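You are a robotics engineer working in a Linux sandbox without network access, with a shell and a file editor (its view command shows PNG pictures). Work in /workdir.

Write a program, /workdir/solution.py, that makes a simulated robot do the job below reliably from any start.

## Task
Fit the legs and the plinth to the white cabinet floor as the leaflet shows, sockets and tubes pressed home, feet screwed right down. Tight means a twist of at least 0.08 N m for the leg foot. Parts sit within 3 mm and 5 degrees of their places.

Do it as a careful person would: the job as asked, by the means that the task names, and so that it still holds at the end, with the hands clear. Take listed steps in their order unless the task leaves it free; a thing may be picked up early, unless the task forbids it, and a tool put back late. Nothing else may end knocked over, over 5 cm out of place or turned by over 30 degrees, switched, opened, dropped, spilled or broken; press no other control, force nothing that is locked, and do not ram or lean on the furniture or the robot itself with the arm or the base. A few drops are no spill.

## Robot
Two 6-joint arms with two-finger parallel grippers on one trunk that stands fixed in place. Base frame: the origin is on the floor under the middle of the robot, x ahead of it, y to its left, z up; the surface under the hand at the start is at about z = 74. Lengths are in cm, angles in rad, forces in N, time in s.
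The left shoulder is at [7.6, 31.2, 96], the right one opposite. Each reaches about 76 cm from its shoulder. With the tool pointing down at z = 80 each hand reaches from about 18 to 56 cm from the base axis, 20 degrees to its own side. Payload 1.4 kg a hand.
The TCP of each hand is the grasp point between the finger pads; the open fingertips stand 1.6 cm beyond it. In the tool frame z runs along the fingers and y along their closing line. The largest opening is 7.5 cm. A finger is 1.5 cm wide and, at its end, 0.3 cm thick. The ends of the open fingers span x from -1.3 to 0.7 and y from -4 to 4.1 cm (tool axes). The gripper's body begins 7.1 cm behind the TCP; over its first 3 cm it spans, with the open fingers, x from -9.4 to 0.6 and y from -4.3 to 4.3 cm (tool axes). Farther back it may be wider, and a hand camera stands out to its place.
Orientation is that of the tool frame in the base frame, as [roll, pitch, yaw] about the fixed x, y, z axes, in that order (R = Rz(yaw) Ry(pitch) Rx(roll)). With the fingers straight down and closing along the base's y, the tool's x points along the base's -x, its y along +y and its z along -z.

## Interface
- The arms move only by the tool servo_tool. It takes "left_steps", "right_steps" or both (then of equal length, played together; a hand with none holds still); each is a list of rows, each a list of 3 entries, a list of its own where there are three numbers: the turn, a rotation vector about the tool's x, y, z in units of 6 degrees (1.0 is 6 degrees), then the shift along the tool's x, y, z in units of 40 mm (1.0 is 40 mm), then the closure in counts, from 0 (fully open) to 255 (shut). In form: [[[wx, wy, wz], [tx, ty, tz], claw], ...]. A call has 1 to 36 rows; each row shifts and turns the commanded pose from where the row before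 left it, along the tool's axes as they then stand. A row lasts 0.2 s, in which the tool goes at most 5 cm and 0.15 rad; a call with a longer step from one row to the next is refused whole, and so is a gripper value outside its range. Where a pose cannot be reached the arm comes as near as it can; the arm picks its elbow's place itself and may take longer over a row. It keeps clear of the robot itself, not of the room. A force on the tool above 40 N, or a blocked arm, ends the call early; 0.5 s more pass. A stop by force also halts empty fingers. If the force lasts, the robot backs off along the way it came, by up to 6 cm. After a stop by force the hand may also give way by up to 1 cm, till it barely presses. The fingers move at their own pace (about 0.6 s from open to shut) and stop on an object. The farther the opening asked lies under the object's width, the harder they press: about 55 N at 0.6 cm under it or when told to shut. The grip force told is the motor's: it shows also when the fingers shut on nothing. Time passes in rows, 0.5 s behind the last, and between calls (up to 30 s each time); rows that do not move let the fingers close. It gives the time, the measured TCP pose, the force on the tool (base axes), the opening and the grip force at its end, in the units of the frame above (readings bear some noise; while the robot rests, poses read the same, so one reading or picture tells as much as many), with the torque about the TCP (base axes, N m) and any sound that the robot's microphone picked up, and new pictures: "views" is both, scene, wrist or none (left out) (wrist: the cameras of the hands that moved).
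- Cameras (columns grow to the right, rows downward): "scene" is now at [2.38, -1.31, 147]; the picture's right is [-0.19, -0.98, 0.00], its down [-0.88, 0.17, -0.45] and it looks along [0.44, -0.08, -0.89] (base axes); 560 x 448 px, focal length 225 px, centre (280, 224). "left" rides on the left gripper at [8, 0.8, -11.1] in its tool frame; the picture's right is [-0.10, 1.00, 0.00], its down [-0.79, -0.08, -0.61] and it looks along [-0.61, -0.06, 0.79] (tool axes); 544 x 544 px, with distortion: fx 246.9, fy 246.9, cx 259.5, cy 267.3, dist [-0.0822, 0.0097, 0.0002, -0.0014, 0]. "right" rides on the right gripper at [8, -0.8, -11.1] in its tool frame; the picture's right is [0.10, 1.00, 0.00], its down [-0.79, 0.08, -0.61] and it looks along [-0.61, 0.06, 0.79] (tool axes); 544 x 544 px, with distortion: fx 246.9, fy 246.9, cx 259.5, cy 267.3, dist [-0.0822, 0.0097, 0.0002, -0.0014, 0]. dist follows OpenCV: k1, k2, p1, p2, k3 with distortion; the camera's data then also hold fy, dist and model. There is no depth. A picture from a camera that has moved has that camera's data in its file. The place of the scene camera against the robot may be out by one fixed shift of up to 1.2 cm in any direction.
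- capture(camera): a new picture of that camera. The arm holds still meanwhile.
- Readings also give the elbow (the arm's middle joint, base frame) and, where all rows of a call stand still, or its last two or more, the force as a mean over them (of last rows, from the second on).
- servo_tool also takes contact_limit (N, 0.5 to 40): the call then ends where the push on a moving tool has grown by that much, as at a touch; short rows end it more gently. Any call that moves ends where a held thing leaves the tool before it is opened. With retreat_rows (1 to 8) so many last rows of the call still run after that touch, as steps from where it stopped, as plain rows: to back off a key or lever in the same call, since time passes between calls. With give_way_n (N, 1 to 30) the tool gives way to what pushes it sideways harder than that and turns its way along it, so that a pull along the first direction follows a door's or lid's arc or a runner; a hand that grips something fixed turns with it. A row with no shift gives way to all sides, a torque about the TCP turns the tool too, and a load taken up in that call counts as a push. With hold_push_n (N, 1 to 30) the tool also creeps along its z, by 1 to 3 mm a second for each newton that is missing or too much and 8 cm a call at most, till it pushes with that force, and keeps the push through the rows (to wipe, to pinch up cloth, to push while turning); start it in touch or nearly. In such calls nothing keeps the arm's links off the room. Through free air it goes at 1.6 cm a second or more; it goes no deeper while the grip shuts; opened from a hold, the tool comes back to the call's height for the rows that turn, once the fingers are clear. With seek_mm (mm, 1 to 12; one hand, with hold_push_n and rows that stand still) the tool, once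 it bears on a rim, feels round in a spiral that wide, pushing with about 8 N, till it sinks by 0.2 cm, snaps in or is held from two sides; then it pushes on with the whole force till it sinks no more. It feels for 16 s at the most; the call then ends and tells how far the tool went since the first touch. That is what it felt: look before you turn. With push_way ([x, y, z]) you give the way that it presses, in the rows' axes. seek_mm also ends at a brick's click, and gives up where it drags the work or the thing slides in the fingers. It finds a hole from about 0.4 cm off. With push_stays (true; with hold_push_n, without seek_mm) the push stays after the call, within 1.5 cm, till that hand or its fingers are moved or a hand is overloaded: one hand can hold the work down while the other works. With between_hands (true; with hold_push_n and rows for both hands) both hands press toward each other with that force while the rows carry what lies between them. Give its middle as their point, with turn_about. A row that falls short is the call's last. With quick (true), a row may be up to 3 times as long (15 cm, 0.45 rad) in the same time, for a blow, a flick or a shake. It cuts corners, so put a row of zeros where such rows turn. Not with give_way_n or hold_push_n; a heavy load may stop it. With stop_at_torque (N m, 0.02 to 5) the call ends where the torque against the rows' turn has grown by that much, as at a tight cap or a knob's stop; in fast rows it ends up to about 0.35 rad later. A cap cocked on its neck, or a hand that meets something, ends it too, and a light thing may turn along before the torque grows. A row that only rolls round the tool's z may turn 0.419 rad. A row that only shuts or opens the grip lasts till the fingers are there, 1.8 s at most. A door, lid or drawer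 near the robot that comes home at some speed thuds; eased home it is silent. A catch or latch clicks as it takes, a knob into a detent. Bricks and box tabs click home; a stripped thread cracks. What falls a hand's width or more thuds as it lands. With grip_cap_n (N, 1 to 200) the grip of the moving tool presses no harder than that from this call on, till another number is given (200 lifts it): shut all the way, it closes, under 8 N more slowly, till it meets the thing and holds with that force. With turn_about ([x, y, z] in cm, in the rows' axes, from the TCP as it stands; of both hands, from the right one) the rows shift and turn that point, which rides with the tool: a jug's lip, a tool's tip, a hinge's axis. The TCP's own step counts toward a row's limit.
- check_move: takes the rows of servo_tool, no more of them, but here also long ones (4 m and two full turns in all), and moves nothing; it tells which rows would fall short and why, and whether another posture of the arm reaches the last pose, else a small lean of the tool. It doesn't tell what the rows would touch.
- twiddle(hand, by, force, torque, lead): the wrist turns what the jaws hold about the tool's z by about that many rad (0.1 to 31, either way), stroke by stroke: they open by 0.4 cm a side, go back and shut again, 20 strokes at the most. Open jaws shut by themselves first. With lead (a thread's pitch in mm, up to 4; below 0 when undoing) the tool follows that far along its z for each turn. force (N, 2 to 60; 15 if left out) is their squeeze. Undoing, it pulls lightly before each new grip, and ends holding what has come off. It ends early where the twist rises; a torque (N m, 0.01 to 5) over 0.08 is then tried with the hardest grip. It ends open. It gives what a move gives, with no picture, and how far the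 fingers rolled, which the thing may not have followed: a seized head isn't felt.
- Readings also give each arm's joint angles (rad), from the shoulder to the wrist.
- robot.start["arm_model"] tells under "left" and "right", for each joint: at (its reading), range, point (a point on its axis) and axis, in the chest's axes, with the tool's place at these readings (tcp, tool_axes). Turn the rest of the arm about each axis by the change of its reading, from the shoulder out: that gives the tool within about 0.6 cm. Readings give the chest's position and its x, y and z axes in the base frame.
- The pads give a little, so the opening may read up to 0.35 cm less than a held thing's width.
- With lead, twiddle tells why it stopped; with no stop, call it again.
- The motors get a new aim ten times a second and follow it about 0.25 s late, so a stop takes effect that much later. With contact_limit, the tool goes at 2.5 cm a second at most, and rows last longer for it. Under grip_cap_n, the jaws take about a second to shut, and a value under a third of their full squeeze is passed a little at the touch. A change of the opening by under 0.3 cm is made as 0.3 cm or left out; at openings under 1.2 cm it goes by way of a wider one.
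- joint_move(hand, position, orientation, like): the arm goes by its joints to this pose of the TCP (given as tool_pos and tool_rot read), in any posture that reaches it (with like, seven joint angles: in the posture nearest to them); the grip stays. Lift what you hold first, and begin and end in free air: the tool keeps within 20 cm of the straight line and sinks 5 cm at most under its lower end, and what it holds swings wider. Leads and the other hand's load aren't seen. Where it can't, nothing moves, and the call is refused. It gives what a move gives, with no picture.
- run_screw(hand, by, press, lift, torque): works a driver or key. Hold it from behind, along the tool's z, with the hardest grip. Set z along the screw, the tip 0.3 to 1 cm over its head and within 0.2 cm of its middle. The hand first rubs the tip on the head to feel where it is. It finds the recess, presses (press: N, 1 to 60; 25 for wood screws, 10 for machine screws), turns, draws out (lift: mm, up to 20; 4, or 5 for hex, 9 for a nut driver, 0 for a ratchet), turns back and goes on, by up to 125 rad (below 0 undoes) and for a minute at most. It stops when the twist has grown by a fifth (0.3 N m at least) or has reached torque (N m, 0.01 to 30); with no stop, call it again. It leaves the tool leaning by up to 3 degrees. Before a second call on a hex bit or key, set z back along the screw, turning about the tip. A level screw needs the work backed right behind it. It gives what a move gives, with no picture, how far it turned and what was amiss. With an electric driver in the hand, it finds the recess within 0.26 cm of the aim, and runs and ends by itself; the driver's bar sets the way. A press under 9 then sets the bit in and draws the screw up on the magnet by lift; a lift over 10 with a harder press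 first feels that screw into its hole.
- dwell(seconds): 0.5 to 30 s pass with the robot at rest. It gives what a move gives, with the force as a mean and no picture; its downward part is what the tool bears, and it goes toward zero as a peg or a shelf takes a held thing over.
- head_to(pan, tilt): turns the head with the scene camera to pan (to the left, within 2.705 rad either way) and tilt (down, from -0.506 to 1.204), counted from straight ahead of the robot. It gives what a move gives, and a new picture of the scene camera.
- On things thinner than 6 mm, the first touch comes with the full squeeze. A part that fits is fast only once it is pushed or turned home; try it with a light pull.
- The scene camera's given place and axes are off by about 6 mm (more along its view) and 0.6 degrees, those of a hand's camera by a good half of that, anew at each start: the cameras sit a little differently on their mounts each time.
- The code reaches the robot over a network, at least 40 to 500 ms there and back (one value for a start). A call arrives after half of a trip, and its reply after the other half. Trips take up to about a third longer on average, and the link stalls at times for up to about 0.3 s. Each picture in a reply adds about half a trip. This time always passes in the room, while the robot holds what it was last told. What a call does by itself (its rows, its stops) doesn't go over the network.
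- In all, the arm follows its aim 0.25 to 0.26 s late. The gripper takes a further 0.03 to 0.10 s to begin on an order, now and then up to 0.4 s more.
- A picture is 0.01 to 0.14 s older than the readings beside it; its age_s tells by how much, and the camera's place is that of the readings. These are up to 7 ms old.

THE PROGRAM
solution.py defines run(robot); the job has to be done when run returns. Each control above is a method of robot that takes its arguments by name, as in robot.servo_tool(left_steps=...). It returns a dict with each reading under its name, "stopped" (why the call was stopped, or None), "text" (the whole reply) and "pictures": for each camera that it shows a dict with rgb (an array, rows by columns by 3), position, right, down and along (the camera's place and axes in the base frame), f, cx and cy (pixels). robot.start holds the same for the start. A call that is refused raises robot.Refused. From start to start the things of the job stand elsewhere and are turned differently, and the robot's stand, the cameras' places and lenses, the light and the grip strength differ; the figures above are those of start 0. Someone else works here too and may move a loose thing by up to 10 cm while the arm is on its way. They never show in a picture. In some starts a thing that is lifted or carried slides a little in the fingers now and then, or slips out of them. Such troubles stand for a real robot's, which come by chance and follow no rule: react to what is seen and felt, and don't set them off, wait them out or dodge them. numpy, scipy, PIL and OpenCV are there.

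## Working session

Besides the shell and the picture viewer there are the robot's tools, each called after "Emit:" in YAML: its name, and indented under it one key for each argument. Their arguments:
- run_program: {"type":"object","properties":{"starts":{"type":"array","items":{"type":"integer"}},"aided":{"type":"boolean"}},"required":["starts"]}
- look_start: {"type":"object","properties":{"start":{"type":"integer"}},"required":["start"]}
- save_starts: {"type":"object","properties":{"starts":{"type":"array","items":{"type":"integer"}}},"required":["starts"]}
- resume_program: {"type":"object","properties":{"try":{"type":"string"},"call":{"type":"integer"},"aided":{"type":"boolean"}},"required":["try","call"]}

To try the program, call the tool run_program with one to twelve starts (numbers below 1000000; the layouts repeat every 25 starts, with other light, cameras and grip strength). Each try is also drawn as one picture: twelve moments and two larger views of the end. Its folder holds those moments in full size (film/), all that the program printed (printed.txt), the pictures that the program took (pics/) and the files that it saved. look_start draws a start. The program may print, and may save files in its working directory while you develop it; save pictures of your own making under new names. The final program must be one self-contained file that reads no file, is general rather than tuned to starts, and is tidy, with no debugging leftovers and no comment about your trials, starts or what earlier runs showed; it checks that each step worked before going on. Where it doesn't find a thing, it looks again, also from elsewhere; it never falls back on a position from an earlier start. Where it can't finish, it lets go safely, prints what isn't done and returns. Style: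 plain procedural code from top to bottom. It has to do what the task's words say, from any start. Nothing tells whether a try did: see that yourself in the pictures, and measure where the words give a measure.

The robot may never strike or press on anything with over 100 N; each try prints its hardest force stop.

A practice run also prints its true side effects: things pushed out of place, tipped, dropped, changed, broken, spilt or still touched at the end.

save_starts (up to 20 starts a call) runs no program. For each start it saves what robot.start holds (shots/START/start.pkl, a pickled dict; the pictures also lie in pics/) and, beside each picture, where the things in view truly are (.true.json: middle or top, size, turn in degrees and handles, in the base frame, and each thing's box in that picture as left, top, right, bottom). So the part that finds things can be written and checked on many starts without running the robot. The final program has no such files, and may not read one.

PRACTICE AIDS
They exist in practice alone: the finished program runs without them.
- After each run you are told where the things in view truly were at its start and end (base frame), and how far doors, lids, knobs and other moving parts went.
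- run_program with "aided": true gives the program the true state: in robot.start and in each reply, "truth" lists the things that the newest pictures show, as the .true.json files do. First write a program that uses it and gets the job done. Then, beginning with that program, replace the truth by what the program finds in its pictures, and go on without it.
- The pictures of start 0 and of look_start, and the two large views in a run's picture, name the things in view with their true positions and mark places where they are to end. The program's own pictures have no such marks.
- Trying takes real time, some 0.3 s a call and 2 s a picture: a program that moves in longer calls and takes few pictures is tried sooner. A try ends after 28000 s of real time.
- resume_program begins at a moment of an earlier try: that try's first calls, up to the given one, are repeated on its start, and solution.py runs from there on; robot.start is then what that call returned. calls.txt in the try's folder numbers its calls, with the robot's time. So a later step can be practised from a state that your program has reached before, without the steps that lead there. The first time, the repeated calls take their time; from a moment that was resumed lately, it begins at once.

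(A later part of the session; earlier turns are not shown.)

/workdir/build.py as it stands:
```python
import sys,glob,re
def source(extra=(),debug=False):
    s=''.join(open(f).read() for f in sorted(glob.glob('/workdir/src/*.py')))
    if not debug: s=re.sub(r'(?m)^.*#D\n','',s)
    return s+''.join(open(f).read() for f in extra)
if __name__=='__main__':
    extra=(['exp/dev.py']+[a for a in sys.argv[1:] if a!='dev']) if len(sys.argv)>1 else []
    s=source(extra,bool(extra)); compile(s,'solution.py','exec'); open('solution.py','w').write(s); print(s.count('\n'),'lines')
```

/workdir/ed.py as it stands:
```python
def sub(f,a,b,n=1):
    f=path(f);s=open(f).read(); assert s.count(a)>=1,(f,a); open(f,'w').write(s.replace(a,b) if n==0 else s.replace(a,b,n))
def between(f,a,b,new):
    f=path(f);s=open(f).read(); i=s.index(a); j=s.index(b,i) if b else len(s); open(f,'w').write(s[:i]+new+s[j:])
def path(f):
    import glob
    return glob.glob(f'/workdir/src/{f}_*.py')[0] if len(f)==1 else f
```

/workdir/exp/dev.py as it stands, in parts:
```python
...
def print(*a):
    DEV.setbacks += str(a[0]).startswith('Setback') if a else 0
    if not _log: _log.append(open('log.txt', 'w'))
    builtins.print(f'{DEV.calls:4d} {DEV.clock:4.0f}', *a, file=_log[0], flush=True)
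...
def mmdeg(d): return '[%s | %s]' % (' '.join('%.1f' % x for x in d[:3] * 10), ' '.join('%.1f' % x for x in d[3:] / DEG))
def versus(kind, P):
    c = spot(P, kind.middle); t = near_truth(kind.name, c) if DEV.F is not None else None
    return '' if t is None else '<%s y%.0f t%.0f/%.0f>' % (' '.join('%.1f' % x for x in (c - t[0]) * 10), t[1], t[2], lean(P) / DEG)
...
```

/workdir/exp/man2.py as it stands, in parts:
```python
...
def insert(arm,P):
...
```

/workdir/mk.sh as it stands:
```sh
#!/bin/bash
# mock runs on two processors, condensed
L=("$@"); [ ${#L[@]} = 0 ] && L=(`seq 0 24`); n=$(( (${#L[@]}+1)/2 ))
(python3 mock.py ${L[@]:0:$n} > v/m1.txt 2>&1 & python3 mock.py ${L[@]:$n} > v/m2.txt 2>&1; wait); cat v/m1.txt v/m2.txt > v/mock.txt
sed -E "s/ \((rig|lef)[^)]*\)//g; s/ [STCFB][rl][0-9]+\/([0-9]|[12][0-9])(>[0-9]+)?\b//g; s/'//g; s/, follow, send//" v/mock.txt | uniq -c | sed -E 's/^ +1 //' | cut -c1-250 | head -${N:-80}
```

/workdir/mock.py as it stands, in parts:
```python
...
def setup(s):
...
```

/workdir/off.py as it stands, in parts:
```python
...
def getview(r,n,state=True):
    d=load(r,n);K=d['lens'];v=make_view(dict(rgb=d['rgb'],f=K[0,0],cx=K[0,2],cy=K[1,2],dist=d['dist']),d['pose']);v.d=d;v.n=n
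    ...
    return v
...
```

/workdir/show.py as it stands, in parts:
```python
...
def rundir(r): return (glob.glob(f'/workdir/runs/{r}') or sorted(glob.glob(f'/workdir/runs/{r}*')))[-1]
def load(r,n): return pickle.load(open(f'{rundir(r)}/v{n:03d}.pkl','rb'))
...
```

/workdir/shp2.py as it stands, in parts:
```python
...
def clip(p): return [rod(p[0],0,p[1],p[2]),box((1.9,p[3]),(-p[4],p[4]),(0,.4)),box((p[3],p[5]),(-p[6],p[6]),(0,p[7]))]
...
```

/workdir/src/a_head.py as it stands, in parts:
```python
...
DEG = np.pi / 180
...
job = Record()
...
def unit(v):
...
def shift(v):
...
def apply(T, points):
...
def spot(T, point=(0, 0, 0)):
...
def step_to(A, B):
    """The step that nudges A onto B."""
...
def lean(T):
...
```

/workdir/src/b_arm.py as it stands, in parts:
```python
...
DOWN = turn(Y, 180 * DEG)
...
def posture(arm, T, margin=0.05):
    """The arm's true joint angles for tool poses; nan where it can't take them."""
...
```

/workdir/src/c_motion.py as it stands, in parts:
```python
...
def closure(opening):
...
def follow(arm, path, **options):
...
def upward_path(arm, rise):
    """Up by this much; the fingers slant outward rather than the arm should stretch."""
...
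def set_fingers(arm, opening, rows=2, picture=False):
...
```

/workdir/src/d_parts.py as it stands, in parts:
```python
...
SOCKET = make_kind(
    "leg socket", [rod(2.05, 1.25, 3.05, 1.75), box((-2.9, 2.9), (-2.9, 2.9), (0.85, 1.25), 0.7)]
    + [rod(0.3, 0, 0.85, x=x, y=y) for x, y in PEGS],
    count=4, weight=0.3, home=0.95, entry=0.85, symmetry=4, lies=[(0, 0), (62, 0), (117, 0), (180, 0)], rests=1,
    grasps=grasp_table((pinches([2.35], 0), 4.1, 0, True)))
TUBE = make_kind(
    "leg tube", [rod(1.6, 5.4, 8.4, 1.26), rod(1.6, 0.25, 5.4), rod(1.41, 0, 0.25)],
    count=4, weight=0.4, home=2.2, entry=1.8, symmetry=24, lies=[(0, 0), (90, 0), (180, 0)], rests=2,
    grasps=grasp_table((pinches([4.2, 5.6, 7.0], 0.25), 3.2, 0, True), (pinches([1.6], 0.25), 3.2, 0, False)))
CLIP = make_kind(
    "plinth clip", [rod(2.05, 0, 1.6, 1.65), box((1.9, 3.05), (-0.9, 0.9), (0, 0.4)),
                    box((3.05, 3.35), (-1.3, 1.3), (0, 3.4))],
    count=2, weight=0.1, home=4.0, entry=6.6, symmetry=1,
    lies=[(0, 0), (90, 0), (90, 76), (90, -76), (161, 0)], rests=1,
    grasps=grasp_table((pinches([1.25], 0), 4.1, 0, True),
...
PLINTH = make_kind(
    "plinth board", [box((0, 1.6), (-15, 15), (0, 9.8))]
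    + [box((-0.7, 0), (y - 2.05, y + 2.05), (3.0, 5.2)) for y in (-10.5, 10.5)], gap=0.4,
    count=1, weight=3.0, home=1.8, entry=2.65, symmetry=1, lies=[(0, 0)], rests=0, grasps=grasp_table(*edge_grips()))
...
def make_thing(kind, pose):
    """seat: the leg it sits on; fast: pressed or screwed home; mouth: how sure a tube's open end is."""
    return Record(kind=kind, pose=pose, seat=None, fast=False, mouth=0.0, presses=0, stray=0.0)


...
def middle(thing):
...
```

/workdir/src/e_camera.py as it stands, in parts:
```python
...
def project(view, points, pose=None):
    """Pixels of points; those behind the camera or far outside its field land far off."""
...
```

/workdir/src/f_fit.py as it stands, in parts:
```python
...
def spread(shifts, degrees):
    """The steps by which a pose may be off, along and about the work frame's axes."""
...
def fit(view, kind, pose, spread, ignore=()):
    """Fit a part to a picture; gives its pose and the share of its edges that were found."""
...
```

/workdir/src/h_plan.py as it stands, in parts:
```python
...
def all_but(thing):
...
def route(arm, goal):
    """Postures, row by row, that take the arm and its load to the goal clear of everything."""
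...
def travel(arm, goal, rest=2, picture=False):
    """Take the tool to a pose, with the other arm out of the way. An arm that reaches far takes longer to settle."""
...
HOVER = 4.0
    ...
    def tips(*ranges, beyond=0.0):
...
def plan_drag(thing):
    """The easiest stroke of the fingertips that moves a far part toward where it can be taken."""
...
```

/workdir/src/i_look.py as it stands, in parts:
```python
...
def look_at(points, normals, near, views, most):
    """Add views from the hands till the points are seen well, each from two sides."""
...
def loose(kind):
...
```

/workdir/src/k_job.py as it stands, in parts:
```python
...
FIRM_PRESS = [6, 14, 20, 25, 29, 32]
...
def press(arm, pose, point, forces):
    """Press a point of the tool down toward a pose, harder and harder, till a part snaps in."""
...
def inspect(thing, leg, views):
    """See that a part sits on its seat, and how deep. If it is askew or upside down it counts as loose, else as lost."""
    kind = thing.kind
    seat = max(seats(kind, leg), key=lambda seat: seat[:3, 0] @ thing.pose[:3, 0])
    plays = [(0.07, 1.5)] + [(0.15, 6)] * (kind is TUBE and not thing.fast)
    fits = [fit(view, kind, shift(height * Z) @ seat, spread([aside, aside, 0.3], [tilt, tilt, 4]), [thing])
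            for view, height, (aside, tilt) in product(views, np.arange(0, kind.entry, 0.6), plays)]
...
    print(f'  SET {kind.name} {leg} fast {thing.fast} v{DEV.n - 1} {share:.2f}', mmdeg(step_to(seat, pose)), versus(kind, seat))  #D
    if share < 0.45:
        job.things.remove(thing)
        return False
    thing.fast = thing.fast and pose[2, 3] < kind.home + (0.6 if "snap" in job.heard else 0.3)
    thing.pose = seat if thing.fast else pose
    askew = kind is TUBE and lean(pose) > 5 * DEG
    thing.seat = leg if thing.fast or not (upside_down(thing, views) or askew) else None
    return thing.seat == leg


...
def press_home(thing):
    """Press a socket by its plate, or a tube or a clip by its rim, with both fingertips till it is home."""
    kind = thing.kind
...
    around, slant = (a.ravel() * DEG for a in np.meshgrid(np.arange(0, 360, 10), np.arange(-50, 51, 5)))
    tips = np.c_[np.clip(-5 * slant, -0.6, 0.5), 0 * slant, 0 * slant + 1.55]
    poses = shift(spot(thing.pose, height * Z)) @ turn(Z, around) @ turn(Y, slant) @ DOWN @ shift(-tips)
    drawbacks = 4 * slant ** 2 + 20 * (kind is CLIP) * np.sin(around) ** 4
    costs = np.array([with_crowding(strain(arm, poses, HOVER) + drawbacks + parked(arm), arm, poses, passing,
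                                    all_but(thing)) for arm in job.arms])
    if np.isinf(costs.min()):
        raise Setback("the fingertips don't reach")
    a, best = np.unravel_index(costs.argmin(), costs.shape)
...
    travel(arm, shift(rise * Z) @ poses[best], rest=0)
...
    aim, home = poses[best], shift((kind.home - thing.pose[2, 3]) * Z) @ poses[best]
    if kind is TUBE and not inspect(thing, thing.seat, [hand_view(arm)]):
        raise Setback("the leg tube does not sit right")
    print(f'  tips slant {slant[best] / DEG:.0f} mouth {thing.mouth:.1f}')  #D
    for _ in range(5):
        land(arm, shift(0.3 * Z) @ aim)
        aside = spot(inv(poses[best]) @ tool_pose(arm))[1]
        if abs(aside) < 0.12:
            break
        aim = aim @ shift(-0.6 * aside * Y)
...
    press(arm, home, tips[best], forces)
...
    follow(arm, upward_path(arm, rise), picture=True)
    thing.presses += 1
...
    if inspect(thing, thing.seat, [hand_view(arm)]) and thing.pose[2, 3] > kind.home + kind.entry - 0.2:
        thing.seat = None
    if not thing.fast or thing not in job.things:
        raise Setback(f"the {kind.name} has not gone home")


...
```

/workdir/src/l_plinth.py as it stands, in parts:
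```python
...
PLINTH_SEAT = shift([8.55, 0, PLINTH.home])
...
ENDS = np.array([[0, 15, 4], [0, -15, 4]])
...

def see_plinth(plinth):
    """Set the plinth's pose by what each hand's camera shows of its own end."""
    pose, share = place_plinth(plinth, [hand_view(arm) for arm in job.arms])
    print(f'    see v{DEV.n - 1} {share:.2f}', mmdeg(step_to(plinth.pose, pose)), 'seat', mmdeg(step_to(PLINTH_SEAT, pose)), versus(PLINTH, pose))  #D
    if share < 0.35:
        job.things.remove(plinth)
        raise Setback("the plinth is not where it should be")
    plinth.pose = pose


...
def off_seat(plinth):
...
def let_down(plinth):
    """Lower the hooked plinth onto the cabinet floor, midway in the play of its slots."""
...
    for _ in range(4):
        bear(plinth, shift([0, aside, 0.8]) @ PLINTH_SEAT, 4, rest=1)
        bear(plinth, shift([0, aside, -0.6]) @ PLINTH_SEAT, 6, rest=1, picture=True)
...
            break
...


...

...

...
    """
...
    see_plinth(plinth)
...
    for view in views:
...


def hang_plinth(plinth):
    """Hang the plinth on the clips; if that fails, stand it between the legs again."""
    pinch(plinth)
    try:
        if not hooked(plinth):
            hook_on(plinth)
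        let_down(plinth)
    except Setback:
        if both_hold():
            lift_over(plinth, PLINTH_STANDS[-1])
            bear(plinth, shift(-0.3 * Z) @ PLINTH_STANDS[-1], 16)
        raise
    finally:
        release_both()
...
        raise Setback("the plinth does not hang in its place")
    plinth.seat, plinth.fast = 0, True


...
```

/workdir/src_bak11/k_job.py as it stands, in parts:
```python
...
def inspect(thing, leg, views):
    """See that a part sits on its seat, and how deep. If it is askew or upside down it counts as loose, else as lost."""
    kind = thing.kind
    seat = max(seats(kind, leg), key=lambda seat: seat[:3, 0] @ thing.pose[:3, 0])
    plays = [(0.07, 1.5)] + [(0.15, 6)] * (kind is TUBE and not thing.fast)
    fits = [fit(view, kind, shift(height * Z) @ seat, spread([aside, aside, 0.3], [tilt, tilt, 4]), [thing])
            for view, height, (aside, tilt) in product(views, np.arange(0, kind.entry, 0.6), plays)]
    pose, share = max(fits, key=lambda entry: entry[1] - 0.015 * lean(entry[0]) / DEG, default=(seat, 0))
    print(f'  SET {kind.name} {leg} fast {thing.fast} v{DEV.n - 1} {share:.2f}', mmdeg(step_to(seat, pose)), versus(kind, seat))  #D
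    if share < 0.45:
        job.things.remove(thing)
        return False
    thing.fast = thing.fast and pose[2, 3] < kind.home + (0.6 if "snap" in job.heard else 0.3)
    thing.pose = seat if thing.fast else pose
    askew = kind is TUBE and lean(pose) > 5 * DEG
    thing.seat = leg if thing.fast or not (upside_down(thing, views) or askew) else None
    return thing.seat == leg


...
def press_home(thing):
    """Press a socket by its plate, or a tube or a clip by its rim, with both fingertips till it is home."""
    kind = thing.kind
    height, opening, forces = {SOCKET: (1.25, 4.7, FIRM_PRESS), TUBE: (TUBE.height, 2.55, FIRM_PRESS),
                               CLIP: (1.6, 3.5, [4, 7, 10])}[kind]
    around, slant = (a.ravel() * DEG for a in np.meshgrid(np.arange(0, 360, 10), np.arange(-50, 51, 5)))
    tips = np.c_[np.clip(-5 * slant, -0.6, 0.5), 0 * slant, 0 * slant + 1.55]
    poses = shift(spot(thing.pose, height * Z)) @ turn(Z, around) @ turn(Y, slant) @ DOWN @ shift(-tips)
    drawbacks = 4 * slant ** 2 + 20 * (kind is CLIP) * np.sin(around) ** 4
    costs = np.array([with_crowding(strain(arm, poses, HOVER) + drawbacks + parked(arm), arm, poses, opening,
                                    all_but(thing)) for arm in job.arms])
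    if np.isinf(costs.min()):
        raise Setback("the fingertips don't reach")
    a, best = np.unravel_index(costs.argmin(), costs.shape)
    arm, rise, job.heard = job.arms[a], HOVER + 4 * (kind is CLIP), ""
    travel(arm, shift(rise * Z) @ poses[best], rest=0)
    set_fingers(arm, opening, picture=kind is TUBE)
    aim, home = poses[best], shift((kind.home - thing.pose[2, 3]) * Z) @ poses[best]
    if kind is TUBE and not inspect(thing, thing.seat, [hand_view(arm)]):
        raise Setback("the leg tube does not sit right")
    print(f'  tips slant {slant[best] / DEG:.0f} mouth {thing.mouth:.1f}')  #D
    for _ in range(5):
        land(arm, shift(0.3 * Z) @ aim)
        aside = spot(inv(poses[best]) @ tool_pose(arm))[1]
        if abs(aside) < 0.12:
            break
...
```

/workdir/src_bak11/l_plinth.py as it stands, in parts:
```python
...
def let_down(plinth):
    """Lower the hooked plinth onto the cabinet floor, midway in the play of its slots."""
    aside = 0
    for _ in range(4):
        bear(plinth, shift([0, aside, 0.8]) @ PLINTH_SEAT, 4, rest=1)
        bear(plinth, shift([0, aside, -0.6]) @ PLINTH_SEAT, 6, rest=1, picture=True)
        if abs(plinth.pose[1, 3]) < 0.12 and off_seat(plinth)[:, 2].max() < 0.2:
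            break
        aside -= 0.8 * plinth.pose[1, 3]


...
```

```bash
cd /workdir && grep -n -A3 "^def make_thing" src/d_parts.py && cat > /tmp/p.py <<'EOF'
import sys; sys.path.insert(0,'/workdir')
from ed import *
sub('k','''    pose, share = max(fits, key=lambda entry: entry[1] - 0.015 * lean(entry[0]) / DEG, default=(seat, 0))
''','''    doubts = [0.015 * lean(pose) / DEG + 0.08 * thing.fast * abs(pose[2, 3] - kind.home) - share for pose, share in fits]
    pose, share = fits[np.argmin(doubts)] if fits else (seat, 0)
''')
sub('k','''    arm, rise, job.heard = job.arms[a], HOVER + 4 * (kind is CLIP), ""
    travel(arm, shift(rise * Z) @ poses[best], rest=0)
    set_fingers(arm, opening, picture=kind is TUBE)
''','''    arm, rise, snapped, job.heard = job.arms[a], HOVER + 4 * (kind is CLIP), "snap" in job.heard, ""
    travel(arm, shift(rise * Z) @ poses[best], rest=0)
    set_fingers(arm, passing, picture=kind is TUBE)
''')
sub('k','''    height, opening, forces = {SOCKET: (1.25, 4.7, FIRM_PRESS), TUBE: (TUBE.height, 2.55, FIRM_PRESS),
                               CLIP: (1.6, 3.5, [4, 7, 10])}[kind]
''','''    height, passing, opening, forces = {SOCKET: (1.25, 4.7, 4.7, FIRM_PRESS), TUBE: (TUBE.height, 2.55, 2.55, FIRM_PRESS),
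                                        CLIP: (1.6, 5.0, 3.5, [4, 7, 10])}[kind]
''')
sub('k','''arm, poses, opening,
                                    all_but(thing)) for arm in job.arms])''','''arm, poses, passing,
                                    all_but(thing)) for arm in job.arms])''')
sub('k','''    press(arm, home, tips[best], forces)
    follow(arm, upward_path(arm, rise), picture=True)
    thing.presses += 1
    thing.fast = "snap" in job.heard or kind is CLIP or thing.presses > 2
''','''    if opening != passing:
        set_fingers(arm, opening, 3)
    press(arm, home, tips[best], forces)
    arm.claw = closure(passing)
    follow(arm, upward_path(arm, rise), picture=True)
    thing.presses += 1
    thing.fast = snapped or "snap" in job.heard or kind is CLIP or thing.presses > 2
''')
sub('l','''    aside = 0
    for _ in range(4):''','''    aside = -plinth.stray
    for _ in range(4):''')
sub('l','''        if abs(plinth.pose[1, 3]) < 0.12 and off_seat(plinth)[:, 2].max() < 0.2:
            break
        aside -= 0.8 * plinth.pose[1, 3]
''','''        miss = plinth.pose[1, 3] + plinth.stray
        if abs(miss) < 0.12 and off_seat(plinth)[:, 2].max() < 0.2:
            break
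        aside -= 0.8 * miss
''')
sub('l','''    see_plinth(plinth)
    if np.any(abs(off_seat(plinth)) > [0.3, 0.21, 0.3]):''','''    see_hanging(plinth)
    if np.any(abs(off_seat(plinth)) > [0.3, 0.2, 0.3]):''')
sub('l','''def hang_plinth(plinth):''','''def see_hanging(plinth):
    """See where the plinth has come to rest, and how far along that is from where the hands took it to be.

    The views of its ends show little of that, so its back is looked at, too.
    """
    reckoned, views = plinth.pose[1, 3], []
    see_plinth(plinth)
    look_at(apply(plinth.pose, ENDS + 4 * Z), unit(Z - X), 28, views, 2)
    for view in views:
        pose, share = fit(view, PLINTH, plinth.pose, spread([0.05, 0.15, 0.05], [0, 0.5, 0]), [plinth])
        print(f'    back v{view.n} {share:.2f} cal {view.share:.2f}', spot(view.pose).round(), mmdeg(step_to(PLINTH_SEAT, pose)), versus(PLINTH, pose))  #D
        plinth.pose = shift((share > 0.35) * 0.7 * (pose[1, 3] - plinth.pose[1, 3]) * Y) @ plinth.pose
    plinth.stray = np.clip(plinth.pose[1, 3] - reckoned, -0.2, 0.2)


def hang_plinth(plinth):''')
sub('d','presses=0','presses=0, stray=0.0')
EOF
python3 /tmp/p.py && python3 build.py && ./mk.sh 10 16 2>&1 | tail -30
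```

```text
177:def make_thing(kind, pose):
178-    """seat: the leg it sits on; fast: pressed or screwed home; mouth: how sure a tube's open end is."""
179-    return Record(kind=kind, pose=pose, seat=None, fast=False, mouth=0.0, presses=0)
180-
2489 lines
10 [39.5  1. ]  28s/1356
16 [ 54.5 -14. ]  (leg tub [18 35. 2.] by [-8 2.] tur -71 45 ope 0.0 16) () (pli cli [ 23. -25 2.] by [-7 -2. tur 0 60 ope 0.0 8) () 24s/1267
```

```bash
cd /workdir && cat > /tmp/t.py <<'EOF'
import sys; sys.argv=['x']; sys.path.insert(0,'/workdir')
import off
from off import *
for r in ['033_start14','032_start19','033_start12','033_start36']:
    n=len(glob.glob(rundir(r)+'/v*.pkl'))-1
    v=getview(r,n); plinth=loose(PLINTH)[0]
    def travel(arm,goal,**k):
        c=goal@arm.mount; route(arm,posture(arm,goal,0.01))
        print(r,arm.name,spot(c).round(),c[:3,2], project(arm.sample_view,apply(plinth.pose,ENDS+4*Z),c).round().tolist())
    off.travel=travel; off.ready_fingers=lambda *a:0; off.hand_view=lambda a:0; off.chart=off.mask_arms=lambda v:v
    look_at(apply(plinth.pose, ENDS + 4 * Z), unit(Z - X), 28, [], 2)
EOF
python3 /tmp/t.py
```

```text
033_start14 right [-23.  -1.  27.] [ 0.86 -0.27 -0.43] [[394.0, 125.0], [236.0, 280.0]]
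033_start14 right [-13.   0.  30.] [ 0.64 -0.33 -0.69] [[463.0, 153.0], [236.0, 301.0]]
032_start19 right [-7. -1. 27.] [ 0.98 -0.03 -0.2 ] [[397.0, 46.0], [52.0, 167.0]]
032_start19 right [-20.  -0.  22.] [ 0.93  0.25 -0.26] [[310.0, 234.0], [59.0, 247.0]]
033_start12 right [-15.  -0.  25.] [ 0.96  0.05 -0.28] [[358.0, 166.0], [98.0, 245.0]]
033_start12 right [-11.  -6.  28.] [ 0.84  0.36 -0.41] [[357.0, 227.0], [97.0, 128.0]]
033_start36 right [-11.  -1.  28.] [ 0.61 -0.24 -0.75] [[478.0, 212.0], [211.0, 316.0]]
033_start36 left [-8.  8. 28.] [ 0.94 -0.1  -0.33] [[401.0, 191.0], [121.0, 86.0]]
```

```bash
cd /workdir && python3 - <<'EOF'
import json,glob
for f in glob.glob('shots/7/pics/*.true.json'):
    d=json.load(open(f))
    for t in (d if isinstance(d,list) else d.get('things',d)):
        if 'scene' in f: print(t['name'],t.get('centre') or t.get('middle'),t.get('yaw'),t.get('tilt'))
EOF
ls shots/7/pics; grep -a "drag\|Setback\|landed\|pinched" runs/031_start7/log.txt runs/031_start32/log.txt | cut -c1-200 | head -30
```

```text
plinth clip [55.3, -69.0, 75.7] 0.0 0
plinth clip [74.2, -49.5, 75.7] -155.0 0
plinth board [54.0, -55.6, 78.9] -180.0 0
leg socket [38.0, 13.6, 75.6] 56.0 0
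leg tube [74.5, 10.4, 75.6] -141.0 90
leg foot [61.0, -42.5, 75.7] 86.0 0
leg socket [45.7, 30.8, 75.6] -40.0 0
leg tube [63.6, 10.8, 75.6] 154.0 90
leg foot [38.3, -33.3, 75.7] -8.0 0
leg socket [48.1, 9.1, 75.6] -107.0 0
leg tube [80.6, 20.4, 75.6] 112.0 90
leg foot [36.5, -17.1, 75.7] -10.0 0
leg socket [47.2, 20.3, 75.6] -93.0 0
leg tube [56.5, 29.7, 75.6] 178.0 90
leg foot [36.1, -47.5, 75.7] -141.0 0
000_left.json
000_left.png
000_left.true.json
000_right.json
000_right.png
000_right.true.json
000_scene.json
000_scene.png
000_scene.true.json
runs/031_start7/log.txt:  39  132 no drag
runs/031_start7/log.txt:  39  132 drag plinth clip [ 20. -35.   2.] by [-2.  4.] turn 0 slant 55 opening 0.0 cost 34
runs/031_start7/log.txt:  44  152     landed [-0.0 0.5 -0.4 | 0.0 0.5 -0.1] [-0.23  1.48 -1.    0.17 -0.04 -0.78]
runs/031_start7/log.txt:  45  153     pinched 0.0
runs/031_start7/log.txt:  48  160     dragged <-0.9 4.8 -0.0 y-158 t0/0>
runs/031_start7/log.txt:  58  189 drag plinth clip [ 18. -33.   2.] by [-4.  9.] turn 0 slant 45 opening 0.0 cost 16
runs/031_start7/log.txt:  63  204     landed [-1.9 1.3 -3.5 | 0.1 0.8 0.1] [-0.17  1.41 -0.93  0.35 -0.05 -1.28]
runs/031_start7/log.txt:  64  206     pinched 0.0
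runs/031_start7/log.txt:  67  213     dragged <-1.2 -3.2 0.0 y-156 t0/0>
runs/031_start32/log.txt:  39  154 drag leg tube [26. 34.  2.] by [-1. -0.] turn 0 slant 75 opening 0.0 cost 53
runs/031_start32/log.txt:  44  170     landed [-0.2 1.5 1.6 | 0.2 0.3 0.1] [-0.16  1.7  -1.14 -0.23  0.07  1.38]
runs/031_start32/log.txt:  45  172     pinched 0.0
runs/031_start32/log.txt:  48  180     dragged <-6.9 -0.0 -0.1 y21 t90/90>
runs/031_start32/log.txt:  61  211 no drag
runs/031_start32/log.txt:  61  211 drag plinth clip [ 20. -35.   2.] by [-2.  4.] turn 0 slant 55 opening 0.0 cost 34
runs/031_start32/log.txt:  67  234     landed [0.1 0.4 2.4 | -0.2 -0.1 0.0] [-0.22  1.47 -0.99  0.16 -0.05 -0.77]
runs/031_start32/log.txt:  68  235     pinched 0.0
runs/031_start32/log.txt:  71  243     dragged <-2.4 12.1 -0.0 y-157 t0/0>
runs/031_start32/log.txt:  79  263 drag plinth clip [ 19. -34.   2.] by [-4.  9.] turn 0 slant 45 opening 0.0 cost 14
runs/031_start32/log.txt:  84  277     landed [-1.2 1.0 1.0 | -0.0 0.4 -0.2] [-0.17  1.44 -0.99  0.38 -0.07 -1.26]
runs/031_start32/log.txt:  85  279     pinched 0.0
runs/031_start32/log.txt:  88  286     dragged <-29.6 63.3 0.0 y-159 t0/0>
runs/031_start32/log.txt:  96  314 drag plinth clip [ 18. -32.   2.] by [-8.  6.] turn 0 slant 45 opening 0.0 cost 13
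runs/031_start32/log.txt: 101  330     landed [-2.8 0.4 -2.3 | -0.2 0.9 0.1] [-0.16  1.38 -0.86  0.32 -0.06 -1.27]
runs/031_start32/log.txt: 102  332     pinched 0.0
runs/031_start32/log.txt: 105  339     dragged <-43.6 43.2 -0.0 y-155 t0/0>
```

View /workdir/shots/7/pics/000_scene.png

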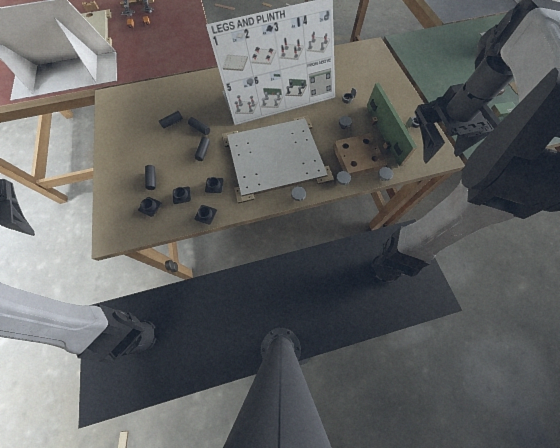

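```bash
cd /workdir && ./mk.sh 7 2>&1 | tail; cat exp/e22.py; cat mock.py | head -70
```

```text
17 [ 49.5 -14. ]  16s/1266
18 [49.5  1. ]  15s/1280
19 [ 54.5 -14. ]  (leg tub [26 42. 2.] by [-1 1.] tur 0 65 ope 0.0 35) () (leg tub [25 43. 2.] by [-2 2.] tur 0 65 ope 0.0 34) () (leg tub [24 43. 2.] by [-5 3.] tur -40 60 ope 0.0 29) () (pli cli [ 25. -24 2.] by [-9 -3. tur 0 60 ope 0.0 76) () Cr50
20 [49.5 -9. ]  Tl45/32>45 (pli cli [ 19. -17 2.] by [ -2. -10 tur 0 40 ope 0.0 17) () 19s/1346
21 [ 44.5 -14. ]  14s/1340
22 [ 39.5 -14. ] [4, 4, 2, 3] 
     10    Setback with leg foot 4: there is no leg foot that can be taken 
   Not done: leg foot 4, plinth board 1 17s/1053
23 [ 44.5 -14. ]  19s/1311
24 [49.5 -9. ]  (pli cli [ 15. -48 2.] by [-9 -4. tur 0 30 ope 0.0 24) () 25s/1304
def work():
    DEV.limit = 260; DEV.most = 6
    def out(t): return min(norm((middle(t) - spot(a.shoulder))[:2]) for a in job.arms)
    for kind in (TUBE, CLIP):
        done = []
        for _ in range(12):
            far = [t for t in loose(kind) if out(t) > 66 and all(norm(middle(t) - d) > 2 for d in done)]
            if not far: break
            t = min(far, key=out)
            try:
                plan = plan_carry(t, seats(kind, 1))
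                print('far', kind.name, middle(t).round(), 'r%.1f' % out(t), 'cost %.0f' % plan.cost)
                if plan.cost < TOUCH_COST:
                    if kind is CLIP or len(far) == 1: done.append(middle(t))
                    elif take(plan):
                        set_aside(plan.arm)
                    continue
                plan = plan_drag(t)
                if np.isinf(plan.cost): done.append(middle(t)); print('no drag')
                else: drag_nearer(plan)
            except Setback as why:
                print('Setback', why)
                try:
                    free_hands(); survey([], middle(t), 14)
                except Setback as why: print('Setback', why)
import build,pickle,json,time,sys,glob,builtins,traceback
exec(build.source(['exp/dev.py'],True))
V='-v' in sys.argv
out=[]
def print(*a):
    s=' '.join(map(str,a))
    if V: builtins.print(s)
    elif s.startswith('take'): w=s.split(); out.append(w[2][0].upper()+w[-7][0]+w[-5]+'/'+w[-1])
    elif 'hover slant' in s: out[-1]+='>'+s.split()[2]
    elif 'stroke' in s or 'fork' in s or 'drag' in s: out.append('('+' '.join(w[:3] for w in s.split()[1:] if w not in('slant','span','cost'))+')')
    elif 'Setback' in s or 'HIT' in s or 'DETOUR' in s or s.startswith('Not'): out.append('\n   '+s)
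DAMPING=DAMPING*0
def motor_command(arm,q,way,effort): return q-arm.errors[:6]
def true_angles(arm,errors): return arm.motor+errors[:6]
def play(moves,picture=False):
    for arm,c in moves.items():
        c=np.array(c); assert np.isfinite(c).all()
        c=np.clip(c,LOWEST,HIGHEST); DEV.clock+=(.2*len(command_rows(arm.command,c))+.75)/len(moves)
        arm.opening=arm.width-.08 if arm.load else 7.5*(1-arm.claw/255)
        if job.squeeze==20: arm.opening=max(arm.opening,arm.width)
        if arm.claw<255 or arm.load:
            th=job.things+job.bench; g=arm_gaps(arm,c+arm.errors[:6],arm.opening,th,bool(arm.load)).min(1)
            g0=arm_gaps(arm,c+arm.errors[:6],arm.opening,th).min(1)
            by=[f.name for f in traceback.extract_stack()[-6:-1]]
            if g0.min()<-.15 and not {'bear','press','drag_nearer'}&set(by) or g.min()<-.15 and 'travel' in by: print('HIT',th[g.argmin()].kind.name,g.min().round(1),by)
        arm.command=arm.motor=c[-1]; arm.q=true_angles(arm,arm.errors)
        if 'press' in [f.name for f in traceback.extract_stack()] and (not arm.load or '-t' not in sys.argv): job.heard+='snap'
def take_up_command(arm): pass
def holds(arm): return True
def hand_view(arm): return None
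def close_look(arm,thing): return True
def look_in_hand(arm): pass
def judge_mouth(*a): return False
def survey(*a): pass
def scene_view(): pass
def look_at(*a): pass
def fit(view,kind,pose,spread,ignore=()):
    pose=pose.copy()
    if kind is FOOT:
        pose[2,3]=9.6 if ignore[0].seat is None else max(pose[2,3]-.15,FOOT.home)
        for a in job.arms: a.reply[a.name+'_moment']=[0,0,.3*(pose[2,3]==FOOT.home)]
    else: pose[2,3]=kind.home
    return pose,.8
def plinth_note(*a): pass
def square_clip(c): pass
def see_plinth(p): p.pose=shift(Z*max(1.8-p.pose[2,3],0))@p.pose
def setup(s):
    th={}
    for f in glob.glob(f'shots/{s%25}/pics/*.true.json'):
        for t in json.load(open(f))['things']: th[(t['name'],tuple(t['centre']))]=t
    pl=[t for t in th.values() if t['name']=='plinth board'][0];F=np.array([pl['centre'][0]+.5,pl['centre'][1]+41.6,74])
    vars(job).update(robot=SimpleNamespace(start=pickle.load(open(f'shots/{s%25}/start.pkl','rb')),Refused=KeyError),heard='',squeeze=200,dice=np.random.default_rng(0),base=shift(-F));job.arms=[make_arm('left',1),make_arm('right',-1)]
    rng=np.random.default_rng(s)
    for a in job.arms:
        a.shoulder=shift(-F)@a.root; a.errors[:12]+=rng.normal(size=12)*ERROR_SPREAD[:12]*np.r_[np.ones(6),.3,.3,.3,.5,.5,.5]
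        a.q=rest_posture(a);a.motor=a.command=a.q-a.errors[:6]
    job.things=[true_thing(t,F) for t in th.values() if t['name'] in KINDS];job.bench=true_bench(F);DEV.clock=0
    for t in loose(FOOT):
        if lean(t.pose)>.1:
            d=middle(t)-[-8,-28.5,0];k=abs(d[:2]).argmax();a=np.arctan2(*(np.eye(2)[k]*np.sign(d[k]))[::-1])+(s>=25)*rng.normal()*.5
            t.pose=shift(middle(t)*[1,1,0])@turn(Z,a)@resting(FOOT,(58,0))[0]
    return F
if __name__=='__main__':
    for s in [int(a) for a in sys.argv[1:] if a[0]!='-'] or range(25):
        F=setup(s);out.clear();t0=time.time();n=[len(loose(k)) for k in SMALL_PARTS]
        try: work()
        except Exception: out.append('\n'+traceback.format_exc()[-700:])
        builtins.print(s,F[:2],n if n!=[4,4,2,4] else '',' '.join(out),'%.0fs/%.0f'%(time.time()-t0,DEV.clock),flush=True)
```

```bash
cd /workdir && cat v/m1.txt | uniq -c | cut -c1-600; cat > /tmp/t.py <<'EOF'
import sys; sys.argv=['x']; sys.path.insert(0,'/workdir')
import mock
from mock import *
for s in (7,32,57,82,107,132):
    F=setup(s)
    far=max(loose(TUBE),key=lambda t:middle(t)[0])
    job.things=[t for t in job.things if t is far or t.kind not in (TUBE,SOCKET)]
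    arm=job.arms[0]
    p=plan_drag(far)
    builtins.print(s,norm((middle(far)-spot(arm.shoulder))[:2]).round(1),p.cost, *([(spot(p.poses[-1])-spot(p.poses[0])).round(1),p.rolls,lean(p.poses[0]@DOWN)/DEG,posture(arm,p.poses[0])] if np.isfinite(p.cost) else []))
EOF
python3 /tmp/t.py; sed -n '/^def pinches/,/^def edge_grips/p;/^TUBE = /,/^CLIP/p' src/d_parts.py
```

```text
      1 7 [ 54.5 -14. ]  Sr25/11>25 Sr35/12>35 Sr50/14>50 Sl5/9>5 Tl5/20 Tr45/11>45 Tl30/21 Tl35/11>55 (leg tub [20 24. 2.] by [-4 4.] tur -46 60 ope 0.0 22) () Tl50/25 Tr50/11>40 (leg tub [26 34. 2.] by [-2 -1. tur 0 70 ope 0.0 38) () (leg tub [25 34. 2.] by [-3 -1. tur 0 70 ope 0.0 36) () (leg tub [24 34. 2.] by [-3 -1. tur 0 65 ope 0.0 33) () (leg tub [23 33. 2.] by [-4 -2. tur 0 65 ope 0.0 31) () (leg tub [21 32. 2.] by [-6 -2. tur 49 60 ope 0.0 21) () Tl50/24 Tl35/11>55 Cr45/23 Cr30/11>30 (pli cli [ 20. -36 2.] by [-3 3.] tur 0 55 ope 0.0 102) () (pli cli [ 17. -33 2.] by [-1 -2. tur 0 45
7 75.2 37.81466852530352 [-1.9 -0.7  0. ] True 70.00000000000001 [-0.05  1.67 -1.12 -0.18 -0.05 -1.29]
32 75.2 34.254086909843735 [-2.8 -1.1  0. ] True 70.00000000000001 [-0.05  1.6  -0.98 -0.25 -0.06 -1.28]
57 75.2 41.674241635427094 [-1.1 -0.4  0. ] True 70.00000000000001 [-0.16  1.64 -1.04 -0.23  0.06  1.28]
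82 75.2 43.11511523009301 [-1.1 -0.4  0. ] True 70.00000000000001 [-0.15  1.69 -1.15 -0.18  0.06  1.28]
107 75.2 39.96380184150625 [-1.1 -0.4  0. ] True 70.00000000000001 [-0.21  1.68 -1.15 -0.17  0.08  1.28]
132 75.2 35.979989429281765 [-2.8 -1.1  0. ] True 70.00000000000001 [-0.17  1.68 -1.14 -0.17  0.06  1.28]
def pinches(heights, depth, sides=24):
    """Tool poses that pinch a part across its axis, from so many sides and at all slants."""
    height, around, slant = (a.ravel() for a in np.meshgrid(heights, np.arange(sides) / sides, np.arange(72) * 5))
    return (shift(np.outer(height, Z)) @ turn(Z, around * 2 * np.pi) @ turn(Y, slant * DEG)
            @ shift([0.1 + 0.4 * depth, 0, depth - 0.85]))


def edge_grips():
TUBE = make_kind(
    "leg tube", [rod(1.6, 5.4, 8.4, 1.26), rod(1.6, 0.25, 5.4), rod(1.41, 0, 0.25)],
    count=4, weight=0.4, home=2.2, entry=1.8, symmetry=24, lies=[(0, 0), (90, 0), (180, 0)], rests=2,
    grasps=grasp_table((pinches([4.2, 5.6, 7.0], 0.25), 3.2, 0, True), (pinches([1.6], 0.25), 3.2, 0, False)))
CLIP = make_kind(
```

```bash
cd /workdir && python3 build.py dev && df -h /workdir | tail -1
```

```text
2650 lines
/dev/vda        252G   22G   60G  27% /
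```

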